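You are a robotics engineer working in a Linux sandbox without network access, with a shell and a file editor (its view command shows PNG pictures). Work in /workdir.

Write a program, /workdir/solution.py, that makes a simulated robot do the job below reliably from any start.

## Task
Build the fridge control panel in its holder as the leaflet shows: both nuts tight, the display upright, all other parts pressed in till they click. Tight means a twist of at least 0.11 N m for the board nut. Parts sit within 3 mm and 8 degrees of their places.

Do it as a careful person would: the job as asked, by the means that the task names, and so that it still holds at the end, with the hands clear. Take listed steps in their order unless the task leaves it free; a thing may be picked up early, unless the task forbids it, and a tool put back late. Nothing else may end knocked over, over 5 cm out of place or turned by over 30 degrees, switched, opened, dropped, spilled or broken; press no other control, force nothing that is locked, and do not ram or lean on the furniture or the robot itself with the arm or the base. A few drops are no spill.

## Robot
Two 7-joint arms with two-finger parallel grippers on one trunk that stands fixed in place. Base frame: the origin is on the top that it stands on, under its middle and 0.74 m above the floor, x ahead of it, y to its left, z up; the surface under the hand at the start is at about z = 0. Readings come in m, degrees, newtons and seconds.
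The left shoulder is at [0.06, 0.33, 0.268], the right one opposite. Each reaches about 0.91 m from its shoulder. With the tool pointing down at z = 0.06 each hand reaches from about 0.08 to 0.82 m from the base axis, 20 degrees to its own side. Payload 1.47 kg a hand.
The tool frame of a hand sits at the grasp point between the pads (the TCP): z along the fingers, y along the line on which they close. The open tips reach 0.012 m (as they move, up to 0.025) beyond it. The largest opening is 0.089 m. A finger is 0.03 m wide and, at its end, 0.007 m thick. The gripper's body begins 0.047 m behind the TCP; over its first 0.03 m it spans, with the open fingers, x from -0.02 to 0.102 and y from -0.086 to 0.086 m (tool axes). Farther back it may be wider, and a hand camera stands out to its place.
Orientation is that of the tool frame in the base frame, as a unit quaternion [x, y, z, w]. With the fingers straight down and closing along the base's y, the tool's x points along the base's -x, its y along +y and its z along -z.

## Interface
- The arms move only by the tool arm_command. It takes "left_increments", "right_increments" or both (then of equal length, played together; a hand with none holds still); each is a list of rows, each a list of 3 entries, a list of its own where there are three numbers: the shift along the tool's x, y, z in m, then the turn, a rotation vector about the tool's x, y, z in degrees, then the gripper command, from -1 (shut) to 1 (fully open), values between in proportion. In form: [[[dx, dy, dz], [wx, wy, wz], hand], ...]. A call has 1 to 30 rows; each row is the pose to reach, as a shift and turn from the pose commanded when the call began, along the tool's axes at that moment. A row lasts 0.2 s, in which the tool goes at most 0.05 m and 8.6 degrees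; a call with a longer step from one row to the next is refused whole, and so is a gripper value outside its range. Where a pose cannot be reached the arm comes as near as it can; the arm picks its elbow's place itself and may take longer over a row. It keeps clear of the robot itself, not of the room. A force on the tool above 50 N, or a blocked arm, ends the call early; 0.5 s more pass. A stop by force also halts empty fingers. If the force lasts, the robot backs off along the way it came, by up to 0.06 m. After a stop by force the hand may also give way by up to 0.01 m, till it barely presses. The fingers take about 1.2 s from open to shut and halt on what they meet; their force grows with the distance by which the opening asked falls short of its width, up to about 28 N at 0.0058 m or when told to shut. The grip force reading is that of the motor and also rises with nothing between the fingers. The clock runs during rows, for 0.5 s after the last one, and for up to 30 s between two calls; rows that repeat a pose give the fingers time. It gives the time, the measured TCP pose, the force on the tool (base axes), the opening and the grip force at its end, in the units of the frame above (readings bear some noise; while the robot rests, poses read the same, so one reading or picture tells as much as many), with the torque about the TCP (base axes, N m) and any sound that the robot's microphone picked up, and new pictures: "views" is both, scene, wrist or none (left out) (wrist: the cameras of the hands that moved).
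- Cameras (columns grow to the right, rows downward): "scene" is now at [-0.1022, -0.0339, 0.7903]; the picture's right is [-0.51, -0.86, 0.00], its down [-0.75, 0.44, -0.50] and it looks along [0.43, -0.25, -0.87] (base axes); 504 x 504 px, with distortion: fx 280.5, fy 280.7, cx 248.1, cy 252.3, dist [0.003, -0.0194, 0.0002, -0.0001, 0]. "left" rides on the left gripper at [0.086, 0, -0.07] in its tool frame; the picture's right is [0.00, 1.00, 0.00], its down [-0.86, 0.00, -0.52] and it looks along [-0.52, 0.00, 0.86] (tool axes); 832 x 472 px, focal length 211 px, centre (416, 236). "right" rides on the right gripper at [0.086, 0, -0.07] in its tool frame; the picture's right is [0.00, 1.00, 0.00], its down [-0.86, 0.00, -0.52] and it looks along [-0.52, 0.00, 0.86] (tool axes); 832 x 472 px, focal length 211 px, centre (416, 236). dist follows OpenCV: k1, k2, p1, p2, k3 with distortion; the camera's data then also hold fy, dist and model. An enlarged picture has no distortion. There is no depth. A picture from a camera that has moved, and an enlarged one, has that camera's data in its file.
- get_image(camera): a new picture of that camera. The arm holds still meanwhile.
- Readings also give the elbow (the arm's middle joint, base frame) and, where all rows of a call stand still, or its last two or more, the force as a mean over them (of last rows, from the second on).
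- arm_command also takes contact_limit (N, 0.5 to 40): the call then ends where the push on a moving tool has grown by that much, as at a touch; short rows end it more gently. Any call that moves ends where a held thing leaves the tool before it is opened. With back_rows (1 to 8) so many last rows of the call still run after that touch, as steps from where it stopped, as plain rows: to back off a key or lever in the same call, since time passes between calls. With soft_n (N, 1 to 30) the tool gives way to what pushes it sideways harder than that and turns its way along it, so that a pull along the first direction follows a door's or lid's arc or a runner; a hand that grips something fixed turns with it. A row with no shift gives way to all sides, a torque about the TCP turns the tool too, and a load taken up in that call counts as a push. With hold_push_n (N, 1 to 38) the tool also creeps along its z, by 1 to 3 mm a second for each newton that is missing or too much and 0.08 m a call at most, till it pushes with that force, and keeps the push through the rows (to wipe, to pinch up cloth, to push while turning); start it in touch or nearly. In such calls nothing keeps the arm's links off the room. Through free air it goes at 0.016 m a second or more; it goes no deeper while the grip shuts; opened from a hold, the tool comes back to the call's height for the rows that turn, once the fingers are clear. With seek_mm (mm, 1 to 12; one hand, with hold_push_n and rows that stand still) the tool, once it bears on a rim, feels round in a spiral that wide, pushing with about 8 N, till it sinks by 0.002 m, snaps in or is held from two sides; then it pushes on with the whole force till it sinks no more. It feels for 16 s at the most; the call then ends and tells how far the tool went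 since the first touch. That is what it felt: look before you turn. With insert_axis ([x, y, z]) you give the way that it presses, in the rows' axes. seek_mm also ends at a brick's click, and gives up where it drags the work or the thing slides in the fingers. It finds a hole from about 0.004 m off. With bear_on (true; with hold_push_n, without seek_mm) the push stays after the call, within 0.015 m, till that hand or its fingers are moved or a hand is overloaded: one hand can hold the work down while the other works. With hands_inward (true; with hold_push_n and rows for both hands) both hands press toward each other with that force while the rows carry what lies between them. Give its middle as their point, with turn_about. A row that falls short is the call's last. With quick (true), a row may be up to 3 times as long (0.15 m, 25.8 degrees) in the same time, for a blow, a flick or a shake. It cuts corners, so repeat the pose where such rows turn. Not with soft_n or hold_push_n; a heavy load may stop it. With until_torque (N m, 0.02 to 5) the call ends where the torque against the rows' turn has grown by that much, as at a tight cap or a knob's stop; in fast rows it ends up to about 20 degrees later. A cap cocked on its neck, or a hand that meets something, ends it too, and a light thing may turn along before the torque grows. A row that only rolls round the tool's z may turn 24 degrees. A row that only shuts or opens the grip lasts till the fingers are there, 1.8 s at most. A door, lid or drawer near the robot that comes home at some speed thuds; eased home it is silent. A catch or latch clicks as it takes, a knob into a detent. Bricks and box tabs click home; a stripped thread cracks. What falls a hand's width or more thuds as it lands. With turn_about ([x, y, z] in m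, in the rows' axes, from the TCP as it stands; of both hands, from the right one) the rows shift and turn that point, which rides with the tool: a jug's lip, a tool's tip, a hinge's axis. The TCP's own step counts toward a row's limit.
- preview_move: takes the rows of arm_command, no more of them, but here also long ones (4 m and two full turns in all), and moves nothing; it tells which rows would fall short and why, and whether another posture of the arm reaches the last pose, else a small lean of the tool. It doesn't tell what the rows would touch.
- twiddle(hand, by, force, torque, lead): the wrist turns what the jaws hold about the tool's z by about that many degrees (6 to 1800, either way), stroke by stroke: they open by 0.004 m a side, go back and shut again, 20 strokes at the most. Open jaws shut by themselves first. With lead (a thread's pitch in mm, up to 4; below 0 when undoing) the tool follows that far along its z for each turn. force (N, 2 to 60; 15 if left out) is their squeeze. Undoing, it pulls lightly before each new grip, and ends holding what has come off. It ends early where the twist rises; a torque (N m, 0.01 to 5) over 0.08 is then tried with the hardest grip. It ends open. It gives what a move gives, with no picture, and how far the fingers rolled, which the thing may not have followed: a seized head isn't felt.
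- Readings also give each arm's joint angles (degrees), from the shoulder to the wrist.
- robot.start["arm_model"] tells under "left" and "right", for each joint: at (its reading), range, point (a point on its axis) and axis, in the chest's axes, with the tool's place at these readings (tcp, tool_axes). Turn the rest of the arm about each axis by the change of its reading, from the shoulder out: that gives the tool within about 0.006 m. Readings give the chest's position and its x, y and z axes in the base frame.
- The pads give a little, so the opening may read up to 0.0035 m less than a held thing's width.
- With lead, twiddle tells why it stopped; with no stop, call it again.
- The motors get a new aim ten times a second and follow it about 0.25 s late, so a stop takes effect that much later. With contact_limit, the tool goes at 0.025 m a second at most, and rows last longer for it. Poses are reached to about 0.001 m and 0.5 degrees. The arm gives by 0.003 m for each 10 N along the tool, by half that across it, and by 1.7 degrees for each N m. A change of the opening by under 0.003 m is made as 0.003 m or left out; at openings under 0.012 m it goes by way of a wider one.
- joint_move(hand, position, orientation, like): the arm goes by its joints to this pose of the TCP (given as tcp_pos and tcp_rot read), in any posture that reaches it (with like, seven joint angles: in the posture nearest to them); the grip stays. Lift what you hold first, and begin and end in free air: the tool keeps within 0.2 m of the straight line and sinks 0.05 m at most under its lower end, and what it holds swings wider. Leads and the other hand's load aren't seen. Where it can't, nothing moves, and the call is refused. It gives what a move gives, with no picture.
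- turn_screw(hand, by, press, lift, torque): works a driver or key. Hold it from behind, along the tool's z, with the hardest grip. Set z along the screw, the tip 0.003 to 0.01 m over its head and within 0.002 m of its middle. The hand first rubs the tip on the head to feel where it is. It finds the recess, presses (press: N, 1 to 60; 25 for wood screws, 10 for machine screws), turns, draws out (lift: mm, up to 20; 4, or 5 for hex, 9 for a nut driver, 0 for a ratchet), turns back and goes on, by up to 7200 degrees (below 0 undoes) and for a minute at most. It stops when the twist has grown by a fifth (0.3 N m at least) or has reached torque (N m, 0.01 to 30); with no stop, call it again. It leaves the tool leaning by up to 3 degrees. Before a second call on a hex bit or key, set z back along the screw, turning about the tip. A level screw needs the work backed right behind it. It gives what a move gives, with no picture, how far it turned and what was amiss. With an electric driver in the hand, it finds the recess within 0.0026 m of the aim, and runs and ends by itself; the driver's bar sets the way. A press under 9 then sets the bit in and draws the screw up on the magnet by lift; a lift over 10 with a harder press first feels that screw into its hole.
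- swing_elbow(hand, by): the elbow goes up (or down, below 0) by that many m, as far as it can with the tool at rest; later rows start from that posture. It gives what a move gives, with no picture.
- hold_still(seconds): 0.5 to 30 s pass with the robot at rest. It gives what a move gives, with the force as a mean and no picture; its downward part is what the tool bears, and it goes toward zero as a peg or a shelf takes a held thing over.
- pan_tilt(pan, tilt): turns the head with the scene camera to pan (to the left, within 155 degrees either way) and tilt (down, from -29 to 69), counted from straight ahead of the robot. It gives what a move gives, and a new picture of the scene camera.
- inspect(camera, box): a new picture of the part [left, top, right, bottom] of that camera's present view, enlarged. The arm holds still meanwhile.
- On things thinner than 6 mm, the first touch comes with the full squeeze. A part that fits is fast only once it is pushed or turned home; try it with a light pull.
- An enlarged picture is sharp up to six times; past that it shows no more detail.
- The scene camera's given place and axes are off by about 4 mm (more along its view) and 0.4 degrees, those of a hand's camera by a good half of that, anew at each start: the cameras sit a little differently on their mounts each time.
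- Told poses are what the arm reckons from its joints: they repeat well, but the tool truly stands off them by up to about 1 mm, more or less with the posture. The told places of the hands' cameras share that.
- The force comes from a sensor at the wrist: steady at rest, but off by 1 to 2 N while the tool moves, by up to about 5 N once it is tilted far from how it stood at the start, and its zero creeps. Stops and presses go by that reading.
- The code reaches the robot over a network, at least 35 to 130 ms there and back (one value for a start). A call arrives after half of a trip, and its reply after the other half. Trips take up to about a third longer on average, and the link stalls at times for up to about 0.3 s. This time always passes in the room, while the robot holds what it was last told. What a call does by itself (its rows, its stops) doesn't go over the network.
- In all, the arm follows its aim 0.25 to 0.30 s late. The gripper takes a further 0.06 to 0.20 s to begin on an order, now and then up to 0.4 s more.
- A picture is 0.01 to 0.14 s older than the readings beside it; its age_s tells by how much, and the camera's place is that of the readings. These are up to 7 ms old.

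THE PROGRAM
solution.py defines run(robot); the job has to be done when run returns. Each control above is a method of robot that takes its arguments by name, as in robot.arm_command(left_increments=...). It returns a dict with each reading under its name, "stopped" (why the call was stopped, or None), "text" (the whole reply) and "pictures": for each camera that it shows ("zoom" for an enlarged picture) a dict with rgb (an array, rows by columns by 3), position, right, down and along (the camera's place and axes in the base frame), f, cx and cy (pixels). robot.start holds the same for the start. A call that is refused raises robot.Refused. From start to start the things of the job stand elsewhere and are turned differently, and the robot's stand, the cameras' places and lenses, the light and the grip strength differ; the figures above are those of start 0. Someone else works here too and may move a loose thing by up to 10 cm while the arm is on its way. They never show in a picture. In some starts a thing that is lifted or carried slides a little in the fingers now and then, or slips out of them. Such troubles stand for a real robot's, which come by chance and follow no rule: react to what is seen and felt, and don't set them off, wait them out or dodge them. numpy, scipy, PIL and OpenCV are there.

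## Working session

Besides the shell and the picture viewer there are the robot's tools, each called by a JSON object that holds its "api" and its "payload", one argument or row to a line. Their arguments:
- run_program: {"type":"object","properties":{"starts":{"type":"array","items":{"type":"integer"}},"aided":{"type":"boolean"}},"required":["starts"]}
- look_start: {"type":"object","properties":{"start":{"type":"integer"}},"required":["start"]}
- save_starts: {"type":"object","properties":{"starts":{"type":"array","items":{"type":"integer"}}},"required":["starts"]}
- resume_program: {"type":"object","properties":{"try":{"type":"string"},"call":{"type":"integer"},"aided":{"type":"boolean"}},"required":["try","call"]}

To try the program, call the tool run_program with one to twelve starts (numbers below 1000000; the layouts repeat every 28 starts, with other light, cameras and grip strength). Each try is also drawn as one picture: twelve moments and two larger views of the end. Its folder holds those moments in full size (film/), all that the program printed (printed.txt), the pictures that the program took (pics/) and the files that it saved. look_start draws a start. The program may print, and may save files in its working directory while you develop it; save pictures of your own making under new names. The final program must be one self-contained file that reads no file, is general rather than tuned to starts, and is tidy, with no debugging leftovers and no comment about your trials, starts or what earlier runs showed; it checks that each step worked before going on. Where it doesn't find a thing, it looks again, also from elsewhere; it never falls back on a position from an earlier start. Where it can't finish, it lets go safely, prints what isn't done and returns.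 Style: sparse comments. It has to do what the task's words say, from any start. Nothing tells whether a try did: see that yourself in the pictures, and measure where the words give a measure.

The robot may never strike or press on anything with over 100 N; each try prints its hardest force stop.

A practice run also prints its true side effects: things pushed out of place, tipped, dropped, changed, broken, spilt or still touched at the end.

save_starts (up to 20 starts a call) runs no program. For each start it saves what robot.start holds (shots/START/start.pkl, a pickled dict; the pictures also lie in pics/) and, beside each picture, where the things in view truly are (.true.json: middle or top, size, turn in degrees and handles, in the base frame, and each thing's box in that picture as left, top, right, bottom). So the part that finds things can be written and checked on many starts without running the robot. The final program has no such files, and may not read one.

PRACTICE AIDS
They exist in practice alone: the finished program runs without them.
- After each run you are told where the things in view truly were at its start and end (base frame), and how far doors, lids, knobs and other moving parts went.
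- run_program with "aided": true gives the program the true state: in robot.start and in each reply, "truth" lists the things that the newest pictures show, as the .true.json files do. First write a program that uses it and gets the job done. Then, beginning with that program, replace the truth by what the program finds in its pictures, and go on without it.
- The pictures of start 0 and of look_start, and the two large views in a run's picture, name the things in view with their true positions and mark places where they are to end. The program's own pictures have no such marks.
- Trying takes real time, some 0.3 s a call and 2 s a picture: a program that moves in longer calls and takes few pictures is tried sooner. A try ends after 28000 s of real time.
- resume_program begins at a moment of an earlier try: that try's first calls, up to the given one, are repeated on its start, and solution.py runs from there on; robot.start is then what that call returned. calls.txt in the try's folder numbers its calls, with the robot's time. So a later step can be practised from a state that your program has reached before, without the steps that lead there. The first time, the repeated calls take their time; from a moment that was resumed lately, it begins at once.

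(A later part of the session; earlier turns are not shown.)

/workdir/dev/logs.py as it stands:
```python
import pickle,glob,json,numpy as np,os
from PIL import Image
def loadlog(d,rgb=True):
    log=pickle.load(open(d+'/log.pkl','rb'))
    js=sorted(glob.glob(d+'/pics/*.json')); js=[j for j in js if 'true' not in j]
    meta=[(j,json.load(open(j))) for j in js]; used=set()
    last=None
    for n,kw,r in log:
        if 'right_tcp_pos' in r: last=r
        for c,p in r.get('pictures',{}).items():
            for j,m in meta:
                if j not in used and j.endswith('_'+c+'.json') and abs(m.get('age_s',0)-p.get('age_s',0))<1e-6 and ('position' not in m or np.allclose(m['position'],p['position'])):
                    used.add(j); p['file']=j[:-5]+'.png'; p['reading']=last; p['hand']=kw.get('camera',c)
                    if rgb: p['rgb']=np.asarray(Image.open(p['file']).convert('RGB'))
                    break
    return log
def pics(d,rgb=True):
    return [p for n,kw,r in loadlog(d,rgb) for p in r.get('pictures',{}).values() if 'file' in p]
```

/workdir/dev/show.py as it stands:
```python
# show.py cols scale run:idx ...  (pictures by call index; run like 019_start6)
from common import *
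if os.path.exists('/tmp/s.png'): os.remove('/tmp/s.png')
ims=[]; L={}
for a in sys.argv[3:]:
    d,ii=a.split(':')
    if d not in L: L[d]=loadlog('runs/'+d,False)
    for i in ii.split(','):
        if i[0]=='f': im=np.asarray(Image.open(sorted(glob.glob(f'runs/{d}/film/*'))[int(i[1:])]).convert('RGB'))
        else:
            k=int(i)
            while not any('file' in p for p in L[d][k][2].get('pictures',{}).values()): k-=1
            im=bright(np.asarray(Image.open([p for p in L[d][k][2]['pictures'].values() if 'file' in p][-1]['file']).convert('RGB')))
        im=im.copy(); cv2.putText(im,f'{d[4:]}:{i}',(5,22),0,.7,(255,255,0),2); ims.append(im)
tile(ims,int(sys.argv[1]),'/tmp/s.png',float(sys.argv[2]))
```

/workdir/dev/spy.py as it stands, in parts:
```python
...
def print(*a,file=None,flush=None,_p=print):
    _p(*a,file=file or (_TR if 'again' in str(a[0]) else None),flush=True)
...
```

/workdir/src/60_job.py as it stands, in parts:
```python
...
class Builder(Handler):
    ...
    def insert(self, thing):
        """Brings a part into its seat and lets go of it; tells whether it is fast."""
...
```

```bash
cd /workdir && python dev/show.py 2 0.8 035_start249:66,241,252,464,498,565 && python - <<'E'
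import sys; sys.path.insert(0,'dev')
from logs import *
L=loadlog('/workdir/runs/035_start249',False)
last=None
for k,(n,kw,r) in enumerate(L[:470]):
    for t in r.get('truth') or []:
        if t['name'] in('circuit board','panel back plate'):
            key=(t['name'],tuple(t['centre']),t.get('tilt'),tuple(t.get('foot_top_z')),t.get('yaw'))
            if k>60: print(k,key)
E
```

```text
61 ('circuit board', (0.316, -0.364, 0.055), 0, (0.041, 0.069), -90.0)
61 ('panel back plate', (0.315, -0.365, 0.026), 0, (0.012, 0.039), -90.0)
62 ('circuit board', (0.315, -0.365, 0.056), 0, (0.043, 0.069), -90.0)
62 ('panel back plate', (0.315, -0.365, 0.026), 0, (0.012, 0.039), -90.0)
63 ('circuit board', (0.315, -0.365, 0.039), 0, (0.026, 0.052), -90.0)
63 ('panel back plate', (0.315, -0.365, 0.026), 0, (0.012, 0.039), -90.0)
64 ('circuit board', (0.315, -0.365, 0.039), 0, (0.026, 0.052), -90.0)
64 ('panel back plate', (0.315, -0.365, 0.026), 0, (0.012, 0.039), -90.0)
65 ('circuit board', (0.315, -0.365, 0.039), 0, (0.026, 0.052), -90.0)
65 ('panel back plate', (0.315, -0.365, 0.026), 0, (0.012, 0.039), -90.0)
66 ('circuit board', (0.315, -0.365, 0.039), 0, (0.026, 0.052), -90.0)
66 ('panel back plate', (0.315, -0.365, 0.026), 0, (0.012, 0.039), -90.0)
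67 ('circuit board', (0.315, -0.365, 0.039), 0, (0.026, 0.052), -90.0)
67 ('panel back plate', (0.315, -0.365, 0.026), 0, (0.012, 0.039), -90.0)
68 ('circuit board', (0.315, -0.365, 0.039), 0, (0.026, 0.052), -90.0)
68 ('panel back plate', (0.315, -0.365, 0.026), 0, (0.012, 0.039), -90.0)
69 ('circuit board', (0.315, -0.365, 0.039), 0, (0.026, 0.052), -90.0)
69 ('panel back plate', (0.315, -0.365, 0.026), 0, (0.012, 0.039), -90.0)
70 ('circuit board', (0.315, -0.365, 0.039), 0, (0.026, 0.052), -90.0)
70 ('panel back plate', (0.315, -0.365, 0.026), 0, (0.012, 0.039), -90.0)
71 ('circuit board', (0.315, -0.365, 0.039), 0, (0.026, 0.052), -90.0)
71 ('panel back plate', (0.315, -0.365, 0.026), 0, (0.012, 0.039), -90.0)
72 ('circuit board', (0.315, -0.365, 0.039), 0, (0.026, 0.052), -90.0)
72 ('panel back plate', (0.315, -0.365, 0.026), 0, (0.012, 0.039), -90.0)
73 ('circuit board', (0.315, -0.365, 0.039), 0, (0.026, 0.052), -90.0)
73 ('panel back plate', (0.315, -0.365, 0.026), 0, (0.012, 0.039), -90.0)
74 ('circuit board', (0.315, -0.365, 0.039), 0, (0.026, 0.052), -90.0)
74 ('panel back plate', (0.315, -0.365, 0.026), 0, (0.012, 0.039), -90.0)
75 ('circuit board', (0.315, -0.365, 0.039), 0, (0.026, 0.052), -90.0)
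75 ('panel back plate', (0.315, -0.365, 0.026), 0, (0.012, 0.039), -90.0)
76 ('circuit board', (0.315, -0.365, 0.039), 0, (0.026, 0.052), -90.0)
76 ('panel back plate', (0.315, -0.365, 0.026), 0, (0.012, 0.039), -90.0)
77 ('circuit board', (0.315, -0.365, 0.039), 0, (0.026, 0.052), -90.0)
77 ('panel back plate', (0.315, -0.365, 0.026), 0, (0.012, 0.039), -90.0)
78 ('circuit board', (0.315, -0.365, 0.039), 0, (0.026, 0.052), -90.0)
78 ('panel back plate', (0.315, -0.365, 0.026), 0, (0.012, 0.039), -90.0)
79 ('circuit board', (0.315, -0.365, 0.039), 0, (0.026, 0.052), -90.0)
79 ('panel back plate', (0.315, -0.365, 0.026), 0, (0.012, 0.039), -90.0)
80 ('circuit board', (0.315, -0.365, 0.039), 0, (0.026, 0.052), -90.0)
80 ('panel back plate', (0.315, -0.365, 0.026), 0, (0.012, 0.039), -90.0)
81 ('circuit board', (0.315, -0.365, 0.039), 0, (0.026, 0.052), -90.0)
81 ('panel back plate', (0.315, -0.365, 0.026), 0, (0.012, 0.039), -90.0)
82 ('circuit board', (0.315, -0.365, 0.039), 0, (0.026, 0.052), -90.0)
82 ('panel back plate', (0.315, -0.365, 0.026), 0, (0.012, 0.039), -90.0)
83 ('circuit board', (0.315, -0.365, 0.039), 0, (0.026, 0.052), -90.0)
83 ('panel back plate', (0.315, -0.365, 0.026), 0, (0.012, 0.039), -90.0)
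84 ('circuit board', (0.315, -0.365, 0.039), 0, (0.026, 0.052), -90.0)
84 ('panel back plate', (0.315, -0.365, 0.026), 0, (0.012, 0.039), -90.0)
85 ('circuit board', (0.315, -0.365, 0.039), 0, (0.026, 0.052), -90.0)
85 ('panel back plate', (0.315, -0.365, 0.026), 0, (0.012, 0.039), -90.0)
86 ('circuit board', (0.315, -0.365, 0.039), 0, (0.026, 0.052), -90.0)
86 ('panel back plate', (0.315, -0.365, 0.026), 0, (0.012, 0.039), -90.0)
87 ('circuit board', (0.315, -0.365, 0.039), 0, (0.026, 0.052), -90.0)
87 ('panel back plate', (0.315, -0.365, 0.026), 0, (0.012, 0.039), -90.0)
88 ('circuit board', (0.315, -0.365, 0.039), 0, (0.026, 0.052), -90.0)
88 ('panel back plate', (0.315, -0.365, 0.026), 0, (0.012, 0.039), -90.0)
89 ('circuit board', (0.315, -0.365, 0.039), 0, (0.026, 0.052), -90.0)
89 ('panel back plate', (0.315, -0.365, 0.026), 0, (0.012, 0.039), -90.0)
90 ('circuit board', (0.315, -0.365, 0.039), 0, (0.026, 0.052), -90.0)
90 ('panel back plate', (0.315, -0.365, 0.026), 0, (0.012, 0.039), -90.0)
91 ('circuit board', (0.315, -0.365, 0.039), 0, (0.026, 0.052), -90.0)
91 ('panel back plate', (0.315, -0.365, 0.026), 0, (0.012, 0.039), -90.0)
92 ('circuit board', (0.315, -0.365, 0.039), 0, (0.026, 0.052), -90.0)
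92 ('panel back plate', (0.315, -0.365, 0.026), 0, (0.012, 0.039), -90.0)
93 ('circuit board', (0.316, -0.365, 0.039), 0, (0.026, 0.052), -90.0)
93 ('panel back plate', (0.316, -0.365, 0.026), 0, (0.012, 0.039), -90.0)
94 ('circuit board', (0.315, -0.365, 0.039), 0, (0.026, 0.052), -90.0)
94 ('panel back plate', (0.315, -0.365, 0.026), 0, (0.012, 0.039), -90.0)
95 ('circuit board', (0.315, -0.365, 0.039), 0, (0.026, 0.052), -90.0)
95 ('panel back plate', (0.315, -0.365, 0.026), 0, (0.012, 0.039), -90.0)
96 ('circuit board', (0.315, -0.365, 0.039), 0, (0.026, 0.052), -90.0)
96 ('panel back plate', (0.315, -0.365, 0.026), 0, (0.012, 0.039), -90.0)
97 ('circuit board', (0.315, -0.365, 0.039), 0, (0.026, 0.052), -90.0)
97 ('panel back plate', (0.315, -0.365, 0.026), 0, (0.012, 0.039), -90.0)
98 ('circuit board', (0.315, -0.365, 0.039), 0, (0.026, 0.052), -90.0)
98 ('panel back plate', (0.315, -0.365, 0.026), 0, (0.012, 0.039), -90.0)
99 ('circuit board', (0.316, -0.365, 0.039), 0, (0.026, 0.052), -90.0)
99 ('panel back plate', (0.316, -0.365, 0.026), 0, (0.012, 0.039), -90.0)
100 ('circuit board', (0.316, -0.365, 0.039), 0, (0.026, 0.052), -90.0)
100 ('panel back plate', (0.315, -0.365, 0.026), 0, (0.012, 0.039), -90.0)
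101 ('circuit board', (0.316, -0.365, 0.039), 0, (0.026, 0.052), -90.0)
101 ('panel back plate', (0.315, -0.365, 0.026), 0, (0.012, 0.039), -90.0)
102 ('circuit board', (0.316, -0.365, 0.039), 0, (0.026, 0.052), -90.0)
102 ('panel back plate', (0.315, -0.365, 0.026), 0, (0.012, 0.039), -90.0)
103 ('circuit board', (0.316, -0.365, 0.039), 0, (0.026, 0.052), -90.0)
103 ('panel back plate', (0.316, -0.365, 0.026), 0, (0.012, 0.039), -90.0)
104 ('circuit board', (0.316, -0.365, 0.039), 0, (0.026, 0.052), -90.0)
104 ('panel back plate', (0.315, -0.365, 0.026), 0, (0.012, 0.039), -90.0)
105 ('circuit board', (0.316, -0.365, 0.039), 0, (0.026, 0.052), -90.0)
105 ('panel back plate', (0.316, -0.365, 0.026), 0, (0.012, 0.039), -90.0)
106 ('circuit board', (0.316, -0.365, 0.039), 0, (0.026, 0.052), -90.0)
106 ('panel back plate', (0.315, -0.365, 0.026), 0, (0.012, 0.039), -90.0)
107 ('circuit board', (0.316, -0.365, 0.039), 0, (0.026, 0.052), -90.0)
107 ('panel back plate', (0.315, -0.365, 0.026), 0, (0.012, 0.039), -90.0)
108 ('circuit board', (0.316, -0.365, 0.039), 0, (0.026, 0.052), -90.0)
108 ('panel back plate', (0.316, -0.365, 0.026), 0, (0.012, 0.039), -90.0)
109 ('circuit board', (0.316, -0.365, 0.039), 0, (0.026, 0.052), -90.0)
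109 ('panel back plate', (0.316, -0.365, 0.026), 0, (0.012, 0.039), -90.0)
110 ('circuit board', (0.316, -0.365, 0.039), 0, (0.026, 0.052), -90.0)
110 ('panel back plate', (0.315, -0.365, 0.026), 0, (0.012, 0.039), -90.0)
111 ('circuit board', (0.316, -0.365, 0.039), 0, (0.026, 0.052), -90.0)
111 ('panel back plate', (0.315, -0.365, 0.026), 0, (0.012, 0.039), -90.0)
112 ('circuit board', (0.316, -0.365, 0.039), 0, (0.026, 0.052), -90.0)
112 ('panel back plate', (0.315, -0.365, 0.026), 0, (0.012, 0.039), -90.0)
113 ('circuit board', (0.316, -0.365, 0.039), 0, (0.026, 0.052), -90.0)
113 ('panel back plate', (0.315, -0.365, 0.026), 0, (0.012, 0.039), -90.0)
114 ('circuit board', (0.316, -0.365, 0.039), 0, (0.026, 0.052), -90.0)
114 ('panel back plate', (0.315, -0.365, 0.026), 0, (0.012, 0.039), -90.0)
115 ('circuit board', (0.316, -0.365, 0.039), 0, (0.026, 0.052), -90.0)
115 ('panel back plate', (0.315, -0.365, 0.026), 0, (0.012, 0.039), -90.0)
116 ('circuit board', (0.316, -0.365, 0.039), 0, (0.026, 0.052), -90.0)
116 ('panel back plate', (0.315, -0.365, 0.026), 0, (0.012, 0.039), -90.0)
117 ('circuit board', (0.316, -0.365, 0.039), 0, (0.026, 0.052), -90.0)
117 ('panel back plate', (0.315, -0.365, 0.026), 0, (0.012, 0.039), -90.0)
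118 ('circuit board', (0.316, -0.365, 0.039), 0, (0.026, 0.052), -90.0)
118 ('panel back plate', (0.315, -0.365, 0.026), 0, (0.012, 0.039), -90.0)
119 ('circuit board', (0.316, -0.365, 0.039), 0, (0.026, 0.052), -90.0)
119 ('panel back plate', (0.315, -0.365, 0.026), 0, (0.012, 0.039), -90.0)
120 ('circuit board', (0.316, -0.365, 0.039), 0, (0.026, 0.052), -90.0)
120 ('panel back plate', (0.315, -0.365, 0.026), 0, (0.012, 0.039), -90.0)
121 ('circuit board', (0.316, -0.365, 0.039), 0, (0.026, 0.052), -90.0)
121 ('panel back plate', (0.315, -0.365, 0.026), 0, (0.012, 0.039), -90.0)
122 ('circuit board', (0.316, -0.365, 0.039), 0, (0.026, 0.052), -90.0)
122 ('panel back plate', (0.316, -0.365, 0.026), 0, (0.012, 0.039), -90.0)
123 ('circuit board', (0.316, -0.365, 0.039), 0, (0.026, 0.052), -90.0)
123 ('panel back plate', (0.315, -0.365, 0.026), 0, (0.012, 0.039), -90.0)
124 ('circuit board', (0.315, -0.365, 0.039), 0, (0.026, 0.052), -90.0)
124 ('panel back plate', (0.315, -0.365, 0.026), 0, (0.012, 0.039), -90.0)
125 ('circuit board', (0.315, -0.365, 0.039), 0, (0.026, 0.052), -90.0)
125 ('panel back plate', (0.315, -0.365, 0.026), 0, (0.012, 0.039), -90.0)
126 ('circuit board', (0.315, -0.365, 0.039), 0, (0.026, 0.052), -90.0)
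126 ('panel back plate', (0.315, -0.365, 0.026), 0, (0.012, 0.039), -90.0)
127 ('circuit board', (0.315, -0.365, 0.039), 0, (0.026, 0.052), -90.0)
127 ('panel back plate', (0.315, -0.365, 0.026), 0, (0.012, 0.039), -90.0)
128 ('circuit board', (0.315, -0.365, 0.039), 0, (0.026, 0.052), -90.0)
128 ('panel back plate', (0.315, -0.365, 0.026), 0, (0.012, 0.039), -90.0)
129 ('circuit board', (0.315, -0.365, 0.039), 0, (0.026, 0.052), -90.0)
129 ('panel back plate', (0.315, -0.365, 0.026), 0, (0.012, 0.039), -90.0)
130 ('circuit board', (0.316, -0.365, 0.039), 0, (0.026, 0.052), -90.0)
130 ('panel back plate', (0.315, -0.365, 0.026), 0, (0.012, 0.039), -90.0)
131 ('circuit board', (0.316, -0.365, 0.039), 0, (0.026, 0.052), -90.0)
131 ('panel back plate', (0.315, -0.365, 0.026), 0, (0.012, 0.039), -90.0)
132 ('circuit board', (0.316, -0.365, 0.039), 0, (0.026, 0.052), -90.0)
132 ('panel back plate', (0.315, -0.365, 0.026), 0, (0.012, 0.039), -90.0)
133 ('circuit board', (0.316, -0.365, 0.039), 0, (0.026, 0.052), -90.0)
133 ('panel back plate', (0.315, -0.365, 0.026), 0, (0.012, 0.039), -90.0)
134 ('circuit board', (0.315, -0.365, 0.039), 0, (0.026, 0.052), -90.0)
134 ('panel back plate', (0.315, -0.365, 0.026), 0, (0.012, 0.039), -90.0)
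135 ('circuit board', (0.315, -0.365, 0.039), 0, (0.026, 0.052), -90.0)
135 ('panel back plate', (0.315, -0.365, 0.026), 0, (0.012, 0.039), -90.0)
136 ('circuit board', (0.315, -0.365, 0.039), 0, (0.026, 0.052), -90.0)
136 ('panel back plate', (0.315, -0.365, 0.026), 0, (0.012, 0.039), -90.0)
137 ('circuit board', (0.316, -0.365, 0.039), 0, (0.026, 0.052), -90.0)
137 ('panel back plate', (0.315, -0.365, 0.026), 0, (0.012, 0.039), -90.0)
138 ('circuit board', (0.315, -0.365, 0.039), 0, (0.026, 0.052), -90.0)
138 ('panel back plate', (0.315, -0.365, 0.026), 0, (0.012, 0.039), -90.0)
139 ('circuit board', (0.316, -0.365, 0.039), 0, (0.026, 0.052), -90.0)
139 ('panel back plate', (0.315, -0.365, 0.026), 0, (0.012, 0.039), -90.0)
140 ('circuit board', (0.315, -0.365, 0.039), 0, (0.026, 0.052), -90.0)
140 ('panel back plate', (0.315, -0.365, 0.026), 0, (0.012, 0.039), -90.0)
141 ('circuit board', (0.315, -0.365, 0.039), 0, (0.026, 0.052), -90.0)
141 ('panel back plate', (0.315, -0.365, 0.026), 0, (0.012, 0.039), -90.0)
142 ('circuit board', (0.315, -0.365, 0.039), 0, (0.026, 0.052), -90.0)
142 ('panel back plate', (0.315, -0.365, 0.026), 0, (0.012, 0.039), -90.0)
143 ('circuit board', (0.316, -0.365, 0.039), 0, (0.026, 0.052), -90.0)
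143 ('panel back plate', (0.316, -0.365, 0.026), 0, (0.012, 0.039), -90.0)
144 ('circuit board', (0.315, -0.365, 0.039), 0, (0.026, 0.052), -90.0)
144 ('panel back plate', (0.315, -0.365, 0.026), 0, (0.012, 0.039), -90.0)
145 ('circuit board', (0.316, -0.365, 0.039), 0, (0.026, 0.052), -90.0)
145 ('panel back plate', (0.315, -0.365, 0.026), 0, (0.012, 0.039), -90.0)
146 ('circuit board', (0.316, -0.365, 0.039), 0, (0.026, 0.052), -90.0)
146 ('panel back plate', (0.315, -0.365, 0.026), 0, (0.012, 0.039), -90.0)
147 ('circuit board', (0.315, -0.365, 0.039), 0, (0.026, 0.052), -90.0)
147 ('panel back plate', (0.315, -0.365, 0.026), 0, (0.012, 0.039), -90.0)
148 ('circuit board', (0.316, -0.365, 0.039), 0, (0.026, 0.052), -90.0)
148 ('panel back plate', (0.315, -0.365, 0.026), 0, (0.012, 0.039), -90.0)
149 ('circuit board', (0.316, -0.365, 0.039), 0, (0.026, 0.052), -90.0)
149 ('panel back plate', (0.315, -0.365, 0.026), 0, (0.012, 0.039), -90.0)
150 ('circuit board', (0.316, -0.365, 0.039), 0, (0.026, 0.052), -90.0)
150 ('panel back plate', (0.315, -0.365, 0.026), 0, (0.012, 0.039), -90.0)
151 ('circuit board', (0.315, -0.365, 0.039), 0, (0.026, 0.052), -90.0)
151 ('panel back plate', (0.315, -0.365, 0.026), 0, (0.012, 0.039), -90.0)
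152 ('circuit board', (0.315, -0.365, 0.039), 0, (0.026, 0.052), -90.0)
152 ('panel back plate', (0.315, -0.365, 0.026), 0, (0.012, 0.039), -90.0)
153 ('circuit board', (0.316, -0.365, 0.039), 0, (0.026, 0.052), -90.0)
153 ('panel back plate', (0.315, -0.365, 0.026), 0, (0.012, 0.039), -90.0)
154 ('circuit board', (0.316, -0.365, 0.039), 0, (0.026, 0.052), -90.0)
154 ('panel back plate', (0.315, -0.365, 0.026), 0, (0.012, 0.039), -90.0)
155 ('circuit board', (0.316, -0.365, 0.039), 0, (0.026, 0.052), -90.0)
155 ('panel back plate', (0.315, -0.365, 0.026), 0, (0.012, 0.039), -90.0)
156 ('circuit board', (0.316, -0.365, 0.039), 0, (0.026, 0.052), -90.0)
156 ('panel back plate', (0.315, -0.365, 0.026), 0, (0.012, 0.039), -90.0)
157 ('circuit board', (0.316, -0.365, 0.039), 0, (0.026, 0.052), -90.0)
157 ('panel back plate', (0.315, -0.365, 0.026), 0, (0.012, 0.039), -90.0)
158 ('circuit board', (0.316, -0.365, 0.039), 0, (0.026, 0.052), -90.0)
158 ('panel back plate', (0.315, -0.365, 0.026), 0, (0.012, 0.039), -90.0)
159 ('circuit board', (0.316, -0.365, 0.039), 0, (0.026, 0.052), -90.0)
159 ('panel back plate', (0.315, -0.365, 0.026), 0, (0.012, 0.039), -90.0)
160 ('circuit board', (0.316, -0.365, 0.039), 0, (0.026, 0.052), -90.0)
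160 ('panel back plate', (0.315, -0.365, 0.026), 0, (0.012, 0.039), -90.0)
161 ('circuit board', (0.316, -0.365, 0.039), 0, (0.026, 0.052), -90.0)
161 ('panel back plate', (0.315, -0.365, 0.026), 0, (0.012, 0.039), -90.0)
162 ('circuit board', (0.316, -0.365, 0.039), 0, (0.026, 0.052), -90.0)
162 ('panel back plate', (0.315, -0.365, 0.026), 0, (0.012, 0.039), -90.0)
163 ('circuit board', (0.315, -0.365, 0.039), 0, (0.026, 0.052), -90.0)
163 ('panel back plate', (0.315, -0.365, 0.026), 0, (0.012, 0.039), -90.0)
< truncated lines 207-615 >
...68 ('circuit board', (0.317, -0.367, 0.035), 2, (0.017, 0.052), -90.0)
368 ('panel back plate', (0.315, -0.365, 0.026), 0, (0.012, 0.039), -90.0)
369 ('circuit board', (0.317, -0.367, 0.035), 2, (0.017, 0.052), -90.0)
369 ('panel back plate', (0.315, -0.365, 0.026), 0, (0.012, 0.039), -90.0)
370 ('circuit board', (0.317, -0.367, 0.035), 2, (0.017, 0.052), -90.0)
370 ('panel back plate', (0.315, -0.365, 0.026), 0, (0.012, 0.039), -90.0)
371 ('circuit board', (0.317, -0.367, 0.035), 2, (0.017, 0.052), -90.0)
371 ('panel back plate', (0.315, -0.365, 0.026), 0, (0.012, 0.039), -90.0)
372 ('circuit board', (0.317, -0.367, 0.035), 2, (0.017, 0.052), -90.0)
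372 ('panel back plate', (0.315, -0.365, 0.026), 0, (0.012, 0.039), -90.0)
373 ('circuit board', (0.317, -0.367, 0.035), 2, (0.017, 0.052), -90.0)
373 ('panel back plate', (0.316, -0.365, 0.026), 0, (0.012, 0.039), -90.0)
374 ('circuit board', (0.317, -0.367, 0.035), 2, (0.017, 0.052), -90.0)
374 ('panel back plate', (0.316, -0.365, 0.026), 0, (0.012, 0.039), -90.0)
375 ('circuit board', (0.317, -0.367, 0.035), 2, (0.017, 0.052), -90.0)
375 ('panel back plate', (0.315, -0.365, 0.026), 0, (0.012, 0.039), -90.0)
376 ('circuit board', (0.317, -0.367, 0.035), 2, (0.017, 0.052), -90.0)
376 ('panel back plate', (0.315, -0.365, 0.026), 0, (0.012, 0.039), -90.0)
377 ('circuit board', (0.317, -0.367, 0.035), 2, (0.017, 0.052), -90.0)
377 ('panel back plate', (0.315, -0.365, 0.026), 0, (0.012, 0.039), -90.0)
378 ('circuit board', (0.317, -0.367, 0.035), 2, (0.017, 0.052), -90.0)
378 ('panel back plate', (0.315, -0.365, 0.026), 0, (0.012, 0.039), -90.0)
379 ('circuit board', (0.317, -0.367, 0.035), 2, (0.017, 0.052), -90.0)
379 ('panel back plate', (0.315, -0.365, 0.026), 0, (0.012, 0.039), -90.0)
380 ('circuit board', (0.317, -0.367, 0.035), 2, (0.017, 0.052), -90.0)
380 ('panel back plate', (0.316, -0.365, 0.026), 0, (0.012, 0.039), -90.0)
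381 ('circuit board', (0.317, -0.367, 0.035), 2, (0.017, 0.052), -90.0)
381 ('panel back plate', (0.315, -0.365, 0.026), 0, (0.012, 0.039), -90.0)
382 ('circuit board', (0.317, -0.367, 0.035), 2, (0.017, 0.052), -90.0)
382 ('panel back plate', (0.315, -0.365, 0.026), 0, (0.012, 0.039), -90.0)
383 ('circuit board', (0.317, -0.367, 0.035), 2, (0.017, 0.052), -90.0)
383 ('panel back plate', (0.315, -0.365, 0.026), 0, (0.012, 0.039), -90.0)
384 ('circuit board', (0.317, -0.367, 0.035), 2, (0.017, 0.052), -90.0)
384 ('panel back plate', (0.315, -0.365, 0.026), 0, (0.012, 0.039), -90.0)
385 ('circuit board', (0.317, -0.367, 0.035), 2, (0.017, 0.052), -90.0)
385 ('panel back plate', (0.315, -0.365, 0.026), 0, (0.012, 0.039), -90.0)
386 ('circuit board', (0.316, -0.366, 0.037), 3, (0.018, 0.057), -90.0)
386 ('panel back plate', (0.315, -0.365, 0.028), 1, (0.012, 0.043), -90.0)
387 ('circuit board', (0.316, -0.367, 0.038), 3, (0.017, 0.058), -90.0)
387 ('panel back plate', (0.315, -0.365, 0.026), 0, (0.012, 0.039), -90.0)
388 ('circuit board', (0.317, -0.368, 0.037), 2, (0.018, 0.057), -90.0)
388 ('panel back plate', (0.315, -0.365, 0.026), 0, (0.012, 0.039), -90.0)
389 ('circuit board', (0.317, -0.368, 0.037), 2, (0.018, 0.057), -90.0)
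389 ('panel back plate', (0.315, -0.365, 0.026), 0, (0.012, 0.039), -90.0)
390 ('circuit board', (0.317, -0.368, 0.038), 2, (0.018, 0.057), -90.0)
390 ('panel back plate', (0.315, -0.366, 0.028), 1, (0.012, 0.044), -90.0)
391 ('circuit board', (0.317, -0.368, 0.037), 2, (0.018, 0.056), -90.0)
391 ('panel back plate', (0.315, -0.365, 0.027), 1, (0.012, 0.043), -90.0)
392 ('circuit board', (0.317, -0.368, 0.037), 2, (0.018, 0.056), -90.0)
392 ('panel back plate', (0.315, -0.365, 0.027), 1, (0.012, 0.043), -90.0)
393 ('circuit board', (0.316, -0.369, 0.037), 2, (0.018, 0.056), -90.0)
393 ('panel back plate', (0.315, -0.366, 0.028), 1, (0.012, 0.044), -90.0)
394 ('circuit board', (0.317, -0.368, 0.036), 2, (0.018, 0.055), -90.0)
394 ('panel back plate', (0.315, -0.365, 0.027), 1, (0.012, 0.042), -90.0)
395 ('circuit board', (0.316, -0.369, 0.037), 2, (0.018, 0.056), -90.0)
395 ('panel back plate', (0.315, -0.365, 0.026), 0, (0.012, 0.039), -90.0)
396 ('circuit board', (0.317, -0.369, 0.037), 2, (0.018, 0.056), -90.0)
396 ('panel back plate', (0.315, -0.365, 0.026), 0, (0.012, 0.039), -90.0)
397 ('circuit board', (0.317, -0.369, 0.037), 2, (0.018, 0.056), -90.0)
397 ('panel back plate', (0.315, -0.365, 0.026), 0, (0.012, 0.039), -90.0)
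398 ('circuit board', (0.317, -0.369, 0.037), 2, (0.018, 0.056), -90.0)
398 ('panel back plate', (0.315, -0.365, 0.025), 0, (0.012, 0.039), -90.0)
399 ('circuit board', (0.317, -0.369, 0.037), 2, (0.018, 0.057), -90.0)
399 ('panel back plate', (0.315, -0.365, 0.028), 1, (0.012, 0.043), -90.0)
400 ('circuit board', (0.316, -0.37, 0.036), 2, (0.018, 0.054), -90.0)
400 ('panel back plate', (0.315, -0.366, 0.027), 0, (0.012, 0.041), -90.0)
401 ('circuit board', (0.316, -0.369, 0.035), 2, (0.018, 0.052), -90.0)
401 ('panel back plate', (0.315, -0.365, 0.026), 0, (0.012, 0.039), -90.0)
402 ('circuit board', (0.316, -0.369, 0.035), 2, (0.018, 0.052), -90.0)
402 ('panel back plate', (0.315, -0.365, 0.026), 0, (0.012, 0.039), -90.0)
403 ('circuit board', (0.316, -0.369, 0.035), 2, (0.018, 0.052), -90.0)
403 ('panel back plate', (0.315, -0.365, 0.026), 0, (0.012, 0.039), -90.0)
404 ('circuit board', (0.316, -0.369, 0.035), 2, (0.018, 0.052), -90.0)
404 ('panel back plate', (0.315, -0.365, 0.026), 0, (0.012, 0.039), -90.0)
405 ('circuit board', (0.317, -0.369, 0.035), 2, (0.018, 0.052), -90.0)
405 ('panel back plate', (0.315, -0.365, 0.026), 0, (0.012, 0.039), -90.0)
406 ('circuit board', (0.317, -0.369, 0.035), 2, (0.018, 0.052), -90.0)
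406 ('panel back plate', (0.315, -0.365, 0.026), 0, (0.012, 0.039), -90.0)
407 ('circuit board', (0.316, -0.369, 0.035), 2, (0.018, 0.052), -90.0)
407 ('panel back plate', (0.315, -0.365, 0.026), 0, (0.012, 0.039), -90.0)
408 ('circuit board', (0.316, -0.369, 0.035), 2, (0.018, 0.052), -90.0)
408 ('panel back plate', (0.315, -0.365, 0.026), 0, (0.012, 0.039), -90.0)
409 ('circuit board', (0.316, -0.369, 0.035), 2, (0.018, 0.052), -90.0)
409 ('panel back plate', (0.315, -0.365, 0.026), 0, (0.012, 0.039), -90.0)
410 ('circuit board', (0.317, -0.369, 0.035), 2, (0.018, 0.052), -90.0)
410 ('panel back plate', (0.315, -0.365, 0.026), 0, (0.012, 0.039), -90.0)
411 ('circuit board', (0.316, -0.369, 0.035), 2, (0.018, 0.052), -90.0)
411 ('panel back plate', (0.315, -0.365, 0.026), 0, (0.012, 0.039), -90.0)
412 ('circuit board', (0.317, -0.369, 0.035), 2, (0.018, 0.052), -90.0)
412 ('panel back plate', (0.315, -0.365, 0.026), 0, (0.012, 0.039), -90.0)
413 ('circuit board', (0.316, -0.369, 0.035), 2, (0.018, 0.052), -90.0)
413 ('panel back plate', (0.315, -0.365, 0.026), 0, (0.012, 0.039), -90.0)
414 ('circuit board', (0.316, -0.37, 0.038), 2, (0.019, 0.057), -90.0)
414 ('panel back plate', (0.315, -0.365, 0.027), 1, (0.012, 0.041), -90.0)
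415 ('circuit board', (0.316, -0.37, 0.038), 3, (0.017, 0.058), -90.0)
415 ('panel back plate', (0.315, -0.365, 0.026), 0, (0.012, 0.039), -90.0)
416 ('circuit board', (0.316, -0.37, 0.037), 3, (0.018, 0.057), -90.0)
416 ('panel back plate', (0.315, -0.365, 0.026), 0, (0.012, 0.039), -90.0)
417 ('circuit board', (0.316, -0.37, 0.037), 2, (0.018, 0.057), -90.0)
417 ('panel back plate', (0.315, -0.365, 0.026), 0, (0.012, 0.039), -90.0)
418 ('circuit board', (0.317, -0.37, 0.037), 2, (0.018, 0.056), -90.0)
418 ('panel back plate', (0.315, -0.366, 0.028), 1, (0.012, 0.044), -90.0)
419 ('circuit board', (0.317, -0.37, 0.036), 2, (0.018, 0.055), -90.0)
419 ('panel back plate', (0.315, -0.365, 0.027), 1, (0.012, 0.042), -90.0)
420 ('circuit board', (0.316, -0.37, 0.035), 2, (0.018, 0.052), -90.0)
420 ('panel back plate', (0.315, -0.365, 0.026), 0, (0.012, 0.039), -90.0)
421 ('circuit board', (0.316, -0.37, 0.035), 2, (0.018, 0.052), -90.0)
421 ('panel back plate', (0.315, -0.365, 0.026), 0, (0.012, 0.039), -90.0)
422 ('circuit board', (0.316, -0.37, 0.035), 2, (0.018, 0.052), -90.0)
422 ('panel back plate', (0.315, -0.365, 0.026), 0, (0.012, 0.039), -90.0)
423 ('circuit board', (0.316, -0.37, 0.035), 2, (0.018, 0.052), -90.0)
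423 ('panel back plate', (0.315, -0.365, 0.026), 0, (0.012, 0.039), -90.0)
424 ('circuit board', (0.316, -0.37, 0.035), 2, (0.018, 0.052), -90.0)
424 ('panel back plate', (0.315, -0.365, 0.026), 0, (0.012, 0.039), -90.0)
425 ('circuit board', (0.317, -0.37, 0.035), 2, (0.018, 0.052), -90.0)
425 ('panel back plate', (0.316, -0.365, 0.026), 0, (0.012, 0.039), -90.0)
426 ('circuit board', (0.317, -0.37, 0.035), 2, (0.018, 0.052), -90.0)
426 ('panel back plate', (0.316, -0.365, 0.026), 0, (0.012, 0.039), -90.0)
427 ('circuit board', (0.317, -0.37, 0.035), 2, (0.018, 0.052), -90.0)
427 ('panel back plate', (0.316, -0.365, 0.026), 0, (0.012, 0.039), -90.0)
428 ('circuit board', (0.317, -0.37, 0.035), 2, (0.018, 0.052), -90.0)
428 ('panel back plate', (0.316, -0.365, 0.026), 0, (0.012, 0.039), -90.0)
429 ('circuit board', (0.317, -0.37, 0.035), 2, (0.018, 0.052), -90.0)
429 ('panel back plate', (0.316, -0.365, 0.026), 0, (0.012, 0.039), -90.0)
430 ('circuit board', (0.317, -0.37, 0.035), 2, (0.018, 0.052), -90.0)
430 ('panel back plate', (0.316, -0.365, 0.026), 0, (0.012, 0.039), -90.0)
431 ('circuit board', (0.317, -0.37, 0.035), 2, (0.018, 0.052), -90.0)
431 ('panel back plate', (0.316, -0.365, 0.026), 0, (0.012, 0.039), -90.0)
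432 ('circuit board', (0.317, -0.37, 0.035), 2, (0.018, 0.052), -90.0)
432 ('panel back plate', (0.316, -0.365, 0.026), 0, (0.012, 0.039), -90.0)
433 ('circuit board', (0.317, -0.37, 0.035), 2, (0.018, 0.052), -90.0)
433 ('panel back plate', (0.316, -0.365, 0.026), 0, (0.012, 0.039), -90.0)
434 ('circuit board', (0.317, -0.37, 0.035), 2, (0.018, 0.052), -90.0)
434 ('panel back plate', (0.316, -0.365, 0.026), 0, (0.012, 0.039), -90.0)
435 ('circuit board', (0.317, -0.37, 0.035), 2, (0.018, 0.052), -90.0)
435 ('panel back plate', (0.316, -0.365, 0.026), 0, (0.012, 0.039), -90.0)
436 ('circuit board', (0.317, -0.37, 0.035), 2, (0.018, 0.052), -90.0)
436 ('panel back plate', (0.316, -0.365, 0.026), 0, (0.012, 0.039), -90.0)
437 ('circuit board', (0.317, -0.37, 0.035), 2, (0.018, 0.052), -90.0)
437 ('panel back plate', (0.316, -0.365, 0.026), 0, (0.012, 0.039), -90.0)
438 ('circuit board', (0.317, -0.37, 0.035), 2, (0.018, 0.052), -90.0)
438 ('panel back plate', (0.316, -0.365, 0.026), 0, (0.012, 0.039), -90.0)
439 ('circuit board', (0.317, -0.37, 0.035), 2, (0.018, 0.052), -90.0)
439 ('panel back plate', (0.316, -0.365, 0.026), 0, (0.012, 0.039), -90.0)
440 ('circuit board', (0.317, -0.37, 0.035), 2, (0.018, 0.052), -90.0)
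440 ('panel back plate', (0.316, -0.365, 0.026), 0, (0.012, 0.039), -90.0)
441 ('circuit board', (0.317, -0.37, 0.035), 2, (0.018, 0.052), -90.0)
441 ('panel back plate', (0.316, -0.365, 0.026), 0, (0.012, 0.039), -90.0)
442 ('circuit board', (0.317, -0.37, 0.035), 2, (0.018, 0.052), -90.0)
442 ('panel back plate', (0.316, -0.365, 0.026), 0, (0.012, 0.039), -90.0)
443 ('circuit board', (0.317, -0.37, 0.035), 2, (0.018, 0.052), -90.0)
443 ('panel back plate', (0.316, -0.365, 0.026), 0, (0.012, 0.039), -90.0)
444 ('circuit board', (0.317, -0.37, 0.035), 2, (0.018, 0.052), -90.0)
444 ('panel back plate', (0.316, -0.365, 0.026), 0, (0.012, 0.039), -90.0)
445 ('circuit board', (0.317, -0.37, 0.035), 2, (0.018, 0.052), -90.0)
445 ('panel back plate', (0.316, -0.365, 0.026), 0, (0.012, 0.039), -90.0)
446 ('circuit board', (0.317, -0.37, 0.035), 2, (0.018, 0.052), -90.0)
446 ('panel back plate', (0.316, -0.365, 0.026), 0, (0.012, 0.039), -90.0)
447 ('circuit board', (0.317, -0.37, 0.035), 2, (0.018, 0.052), -90.0)
447 ('panel back plate', (0.316, -0.365, 0.026), 0, (0.012, 0.039), -90.0)
448 ('circuit board', (0.317, -0.37, 0.035), 2, (0.018, 0.052), -90.0)
448 ('panel back plate', (0.316, -0.365, 0.026), 0, (0.012, 0.039), -90.0)
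449 ('circuit board', (0.317, -0.37, 0.035), 2, (0.018, 0.052), -90.0)
449 ('panel back plate', (0.316, -0.365, 0.026), 0, (0.012, 0.039), -90.0)
450 ('circuit board', (0.317, -0.37, 0.035), 2, (0.018, 0.052), -90.0)
450 ('panel back plate', (0.316, -0.365, 0.026), 0, (0.012, 0.039), -90.0)
451 ('circuit board', (0.317, -0.37, 0.035), 2, (0.018, 0.052), -90.0)
451 ('panel back plate', (0.316, -0.365, 0.026), 0, (0.012, 0.039), -90.0)
452 ('circuit board', (0.317, -0.37, 0.035), 2, (0.018, 0.052), -90.0)
452 ('panel back plate', (0.316, -0.365, 0.026), 0, (0.012, 0.039), -90.0)
453 ('circuit board', (0.317, -0.37, 0.035), 2, (0.018, 0.052), -90.0)
453 ('panel back plate', (0.316, -0.365, 0.026), 0, (0.012, 0.039), -90.0)
454 ('circuit board', (0.317, -0.37, 0.035), 2, (0.018, 0.052), -90.0)
454 ('panel back plate', (0.316, -0.365, 0.026), 0, (0.012, 0.039), -90.0)
455 ('circuit board', (0.317, -0.37, 0.035), 2, (0.018, 0.052), -90.0)
455 ('panel back plate', (0.316, -0.365, 0.026), 0, (0.012, 0.039), -90.0)
456 ('circuit board', (0.317, -0.37, 0.035), 2, (0.018, 0.052), -90.0)
456 ('panel back plate', (0.316, -0.365, 0.026), 0, (0.012, 0.039), -90.0)
457 ('circuit board', (0.317, -0.37, 0.035), 2, (0.018, 0.052), -90.0)
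457 ('panel back plate', (0.316, -0.365, 0.026), 0, (0.012, 0.039), -90.0)
458 ('circuit board', (0.317, -0.37, 0.035), 2, (0.018, 0.052), -90.0)
458 ('panel back plate', (0.315, -0.365, 0.026), 0, (0.012, 0.039), -90.0)
459 ('circuit board', (0.317, -0.37, 0.035), 2, (0.018, 0.052), -90.0)
459 ('panel back plate', (0.315, -0.365, 0.026), 0, (0.012, 0.039), -90.0)
460 ('circuit board', (0.317, -0.37, 0.035), 2, (0.018, 0.052), -90.0)
460 ('panel back plate', (0.315, -0.365, 0.026), 0, (0.012, 0.039), -90.0)
461 ('circuit board', (0.317, -0.37, 0.035), 2, (0.018, 0.052), -90.0)
461 ('panel back plate', (0.315, -0.365, 0.026), 0, (0.012, 0.039), -90.0)
462 ('circuit board', (0.317, -0.37, 0.035), 2, (0.018, 0.052), -90.0)
462 ('panel back plate', (0.315, -0.365, 0.026), 0, (0.012, 0.039), -90.0)
463 ('circuit board', (0.317, -0.37, 0.035), 2, (0.018, 0.052), -90.0)
463 ('panel back plate', (0.315, -0.365, 0.026), 0, (0.012, 0.039), -90.0)
464 ('circuit board', (0.317, -0.37, 0.035), 2, (0.018, 0.052), -90.0)
464 ('panel back plate', (0.315, -0.365, 0.026), 0, (0.012, 0.039), -90.0)
465 ('circuit board', (0.317, -0.37, 0.035), 2, (0.018, 0.052), -90.0)
465 ('panel back plate', (0.315, -0.365, 0.026), 0, (0.012, 0.039), -90.0)
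466 ('circuit board', (0.317, -0.37, 0.035), 2, (0.018, 0.052), -90.0)
466 ('panel back plate', (0.315, -0.365, 0.026), 0, (0.012, 0.039), -90.0)
467 ('circuit board', (0.317, -0.37, 0.035), 2, (0.018, 0.052), -90.0)
467 ('panel back plate', (0.315, -0.365, 0.026), 0, (0.012, 0.039), -90.0)
468 ('circuit board', (0.317, -0.37, 0.035), 2, (0.018, 0.052), -90.0)
468 ('panel back plate', (0.315, -0.365, 0.026), 0, (0.012, 0.039), -90.0)
469 ('circuit board', (0.317, -0.369, 0.035), 2, (0.018, 0.052), -90.0)
469 ('panel back plate', (0.315, -0.364, 0.026), 0, (0.012, 0.039), -90.0)
```

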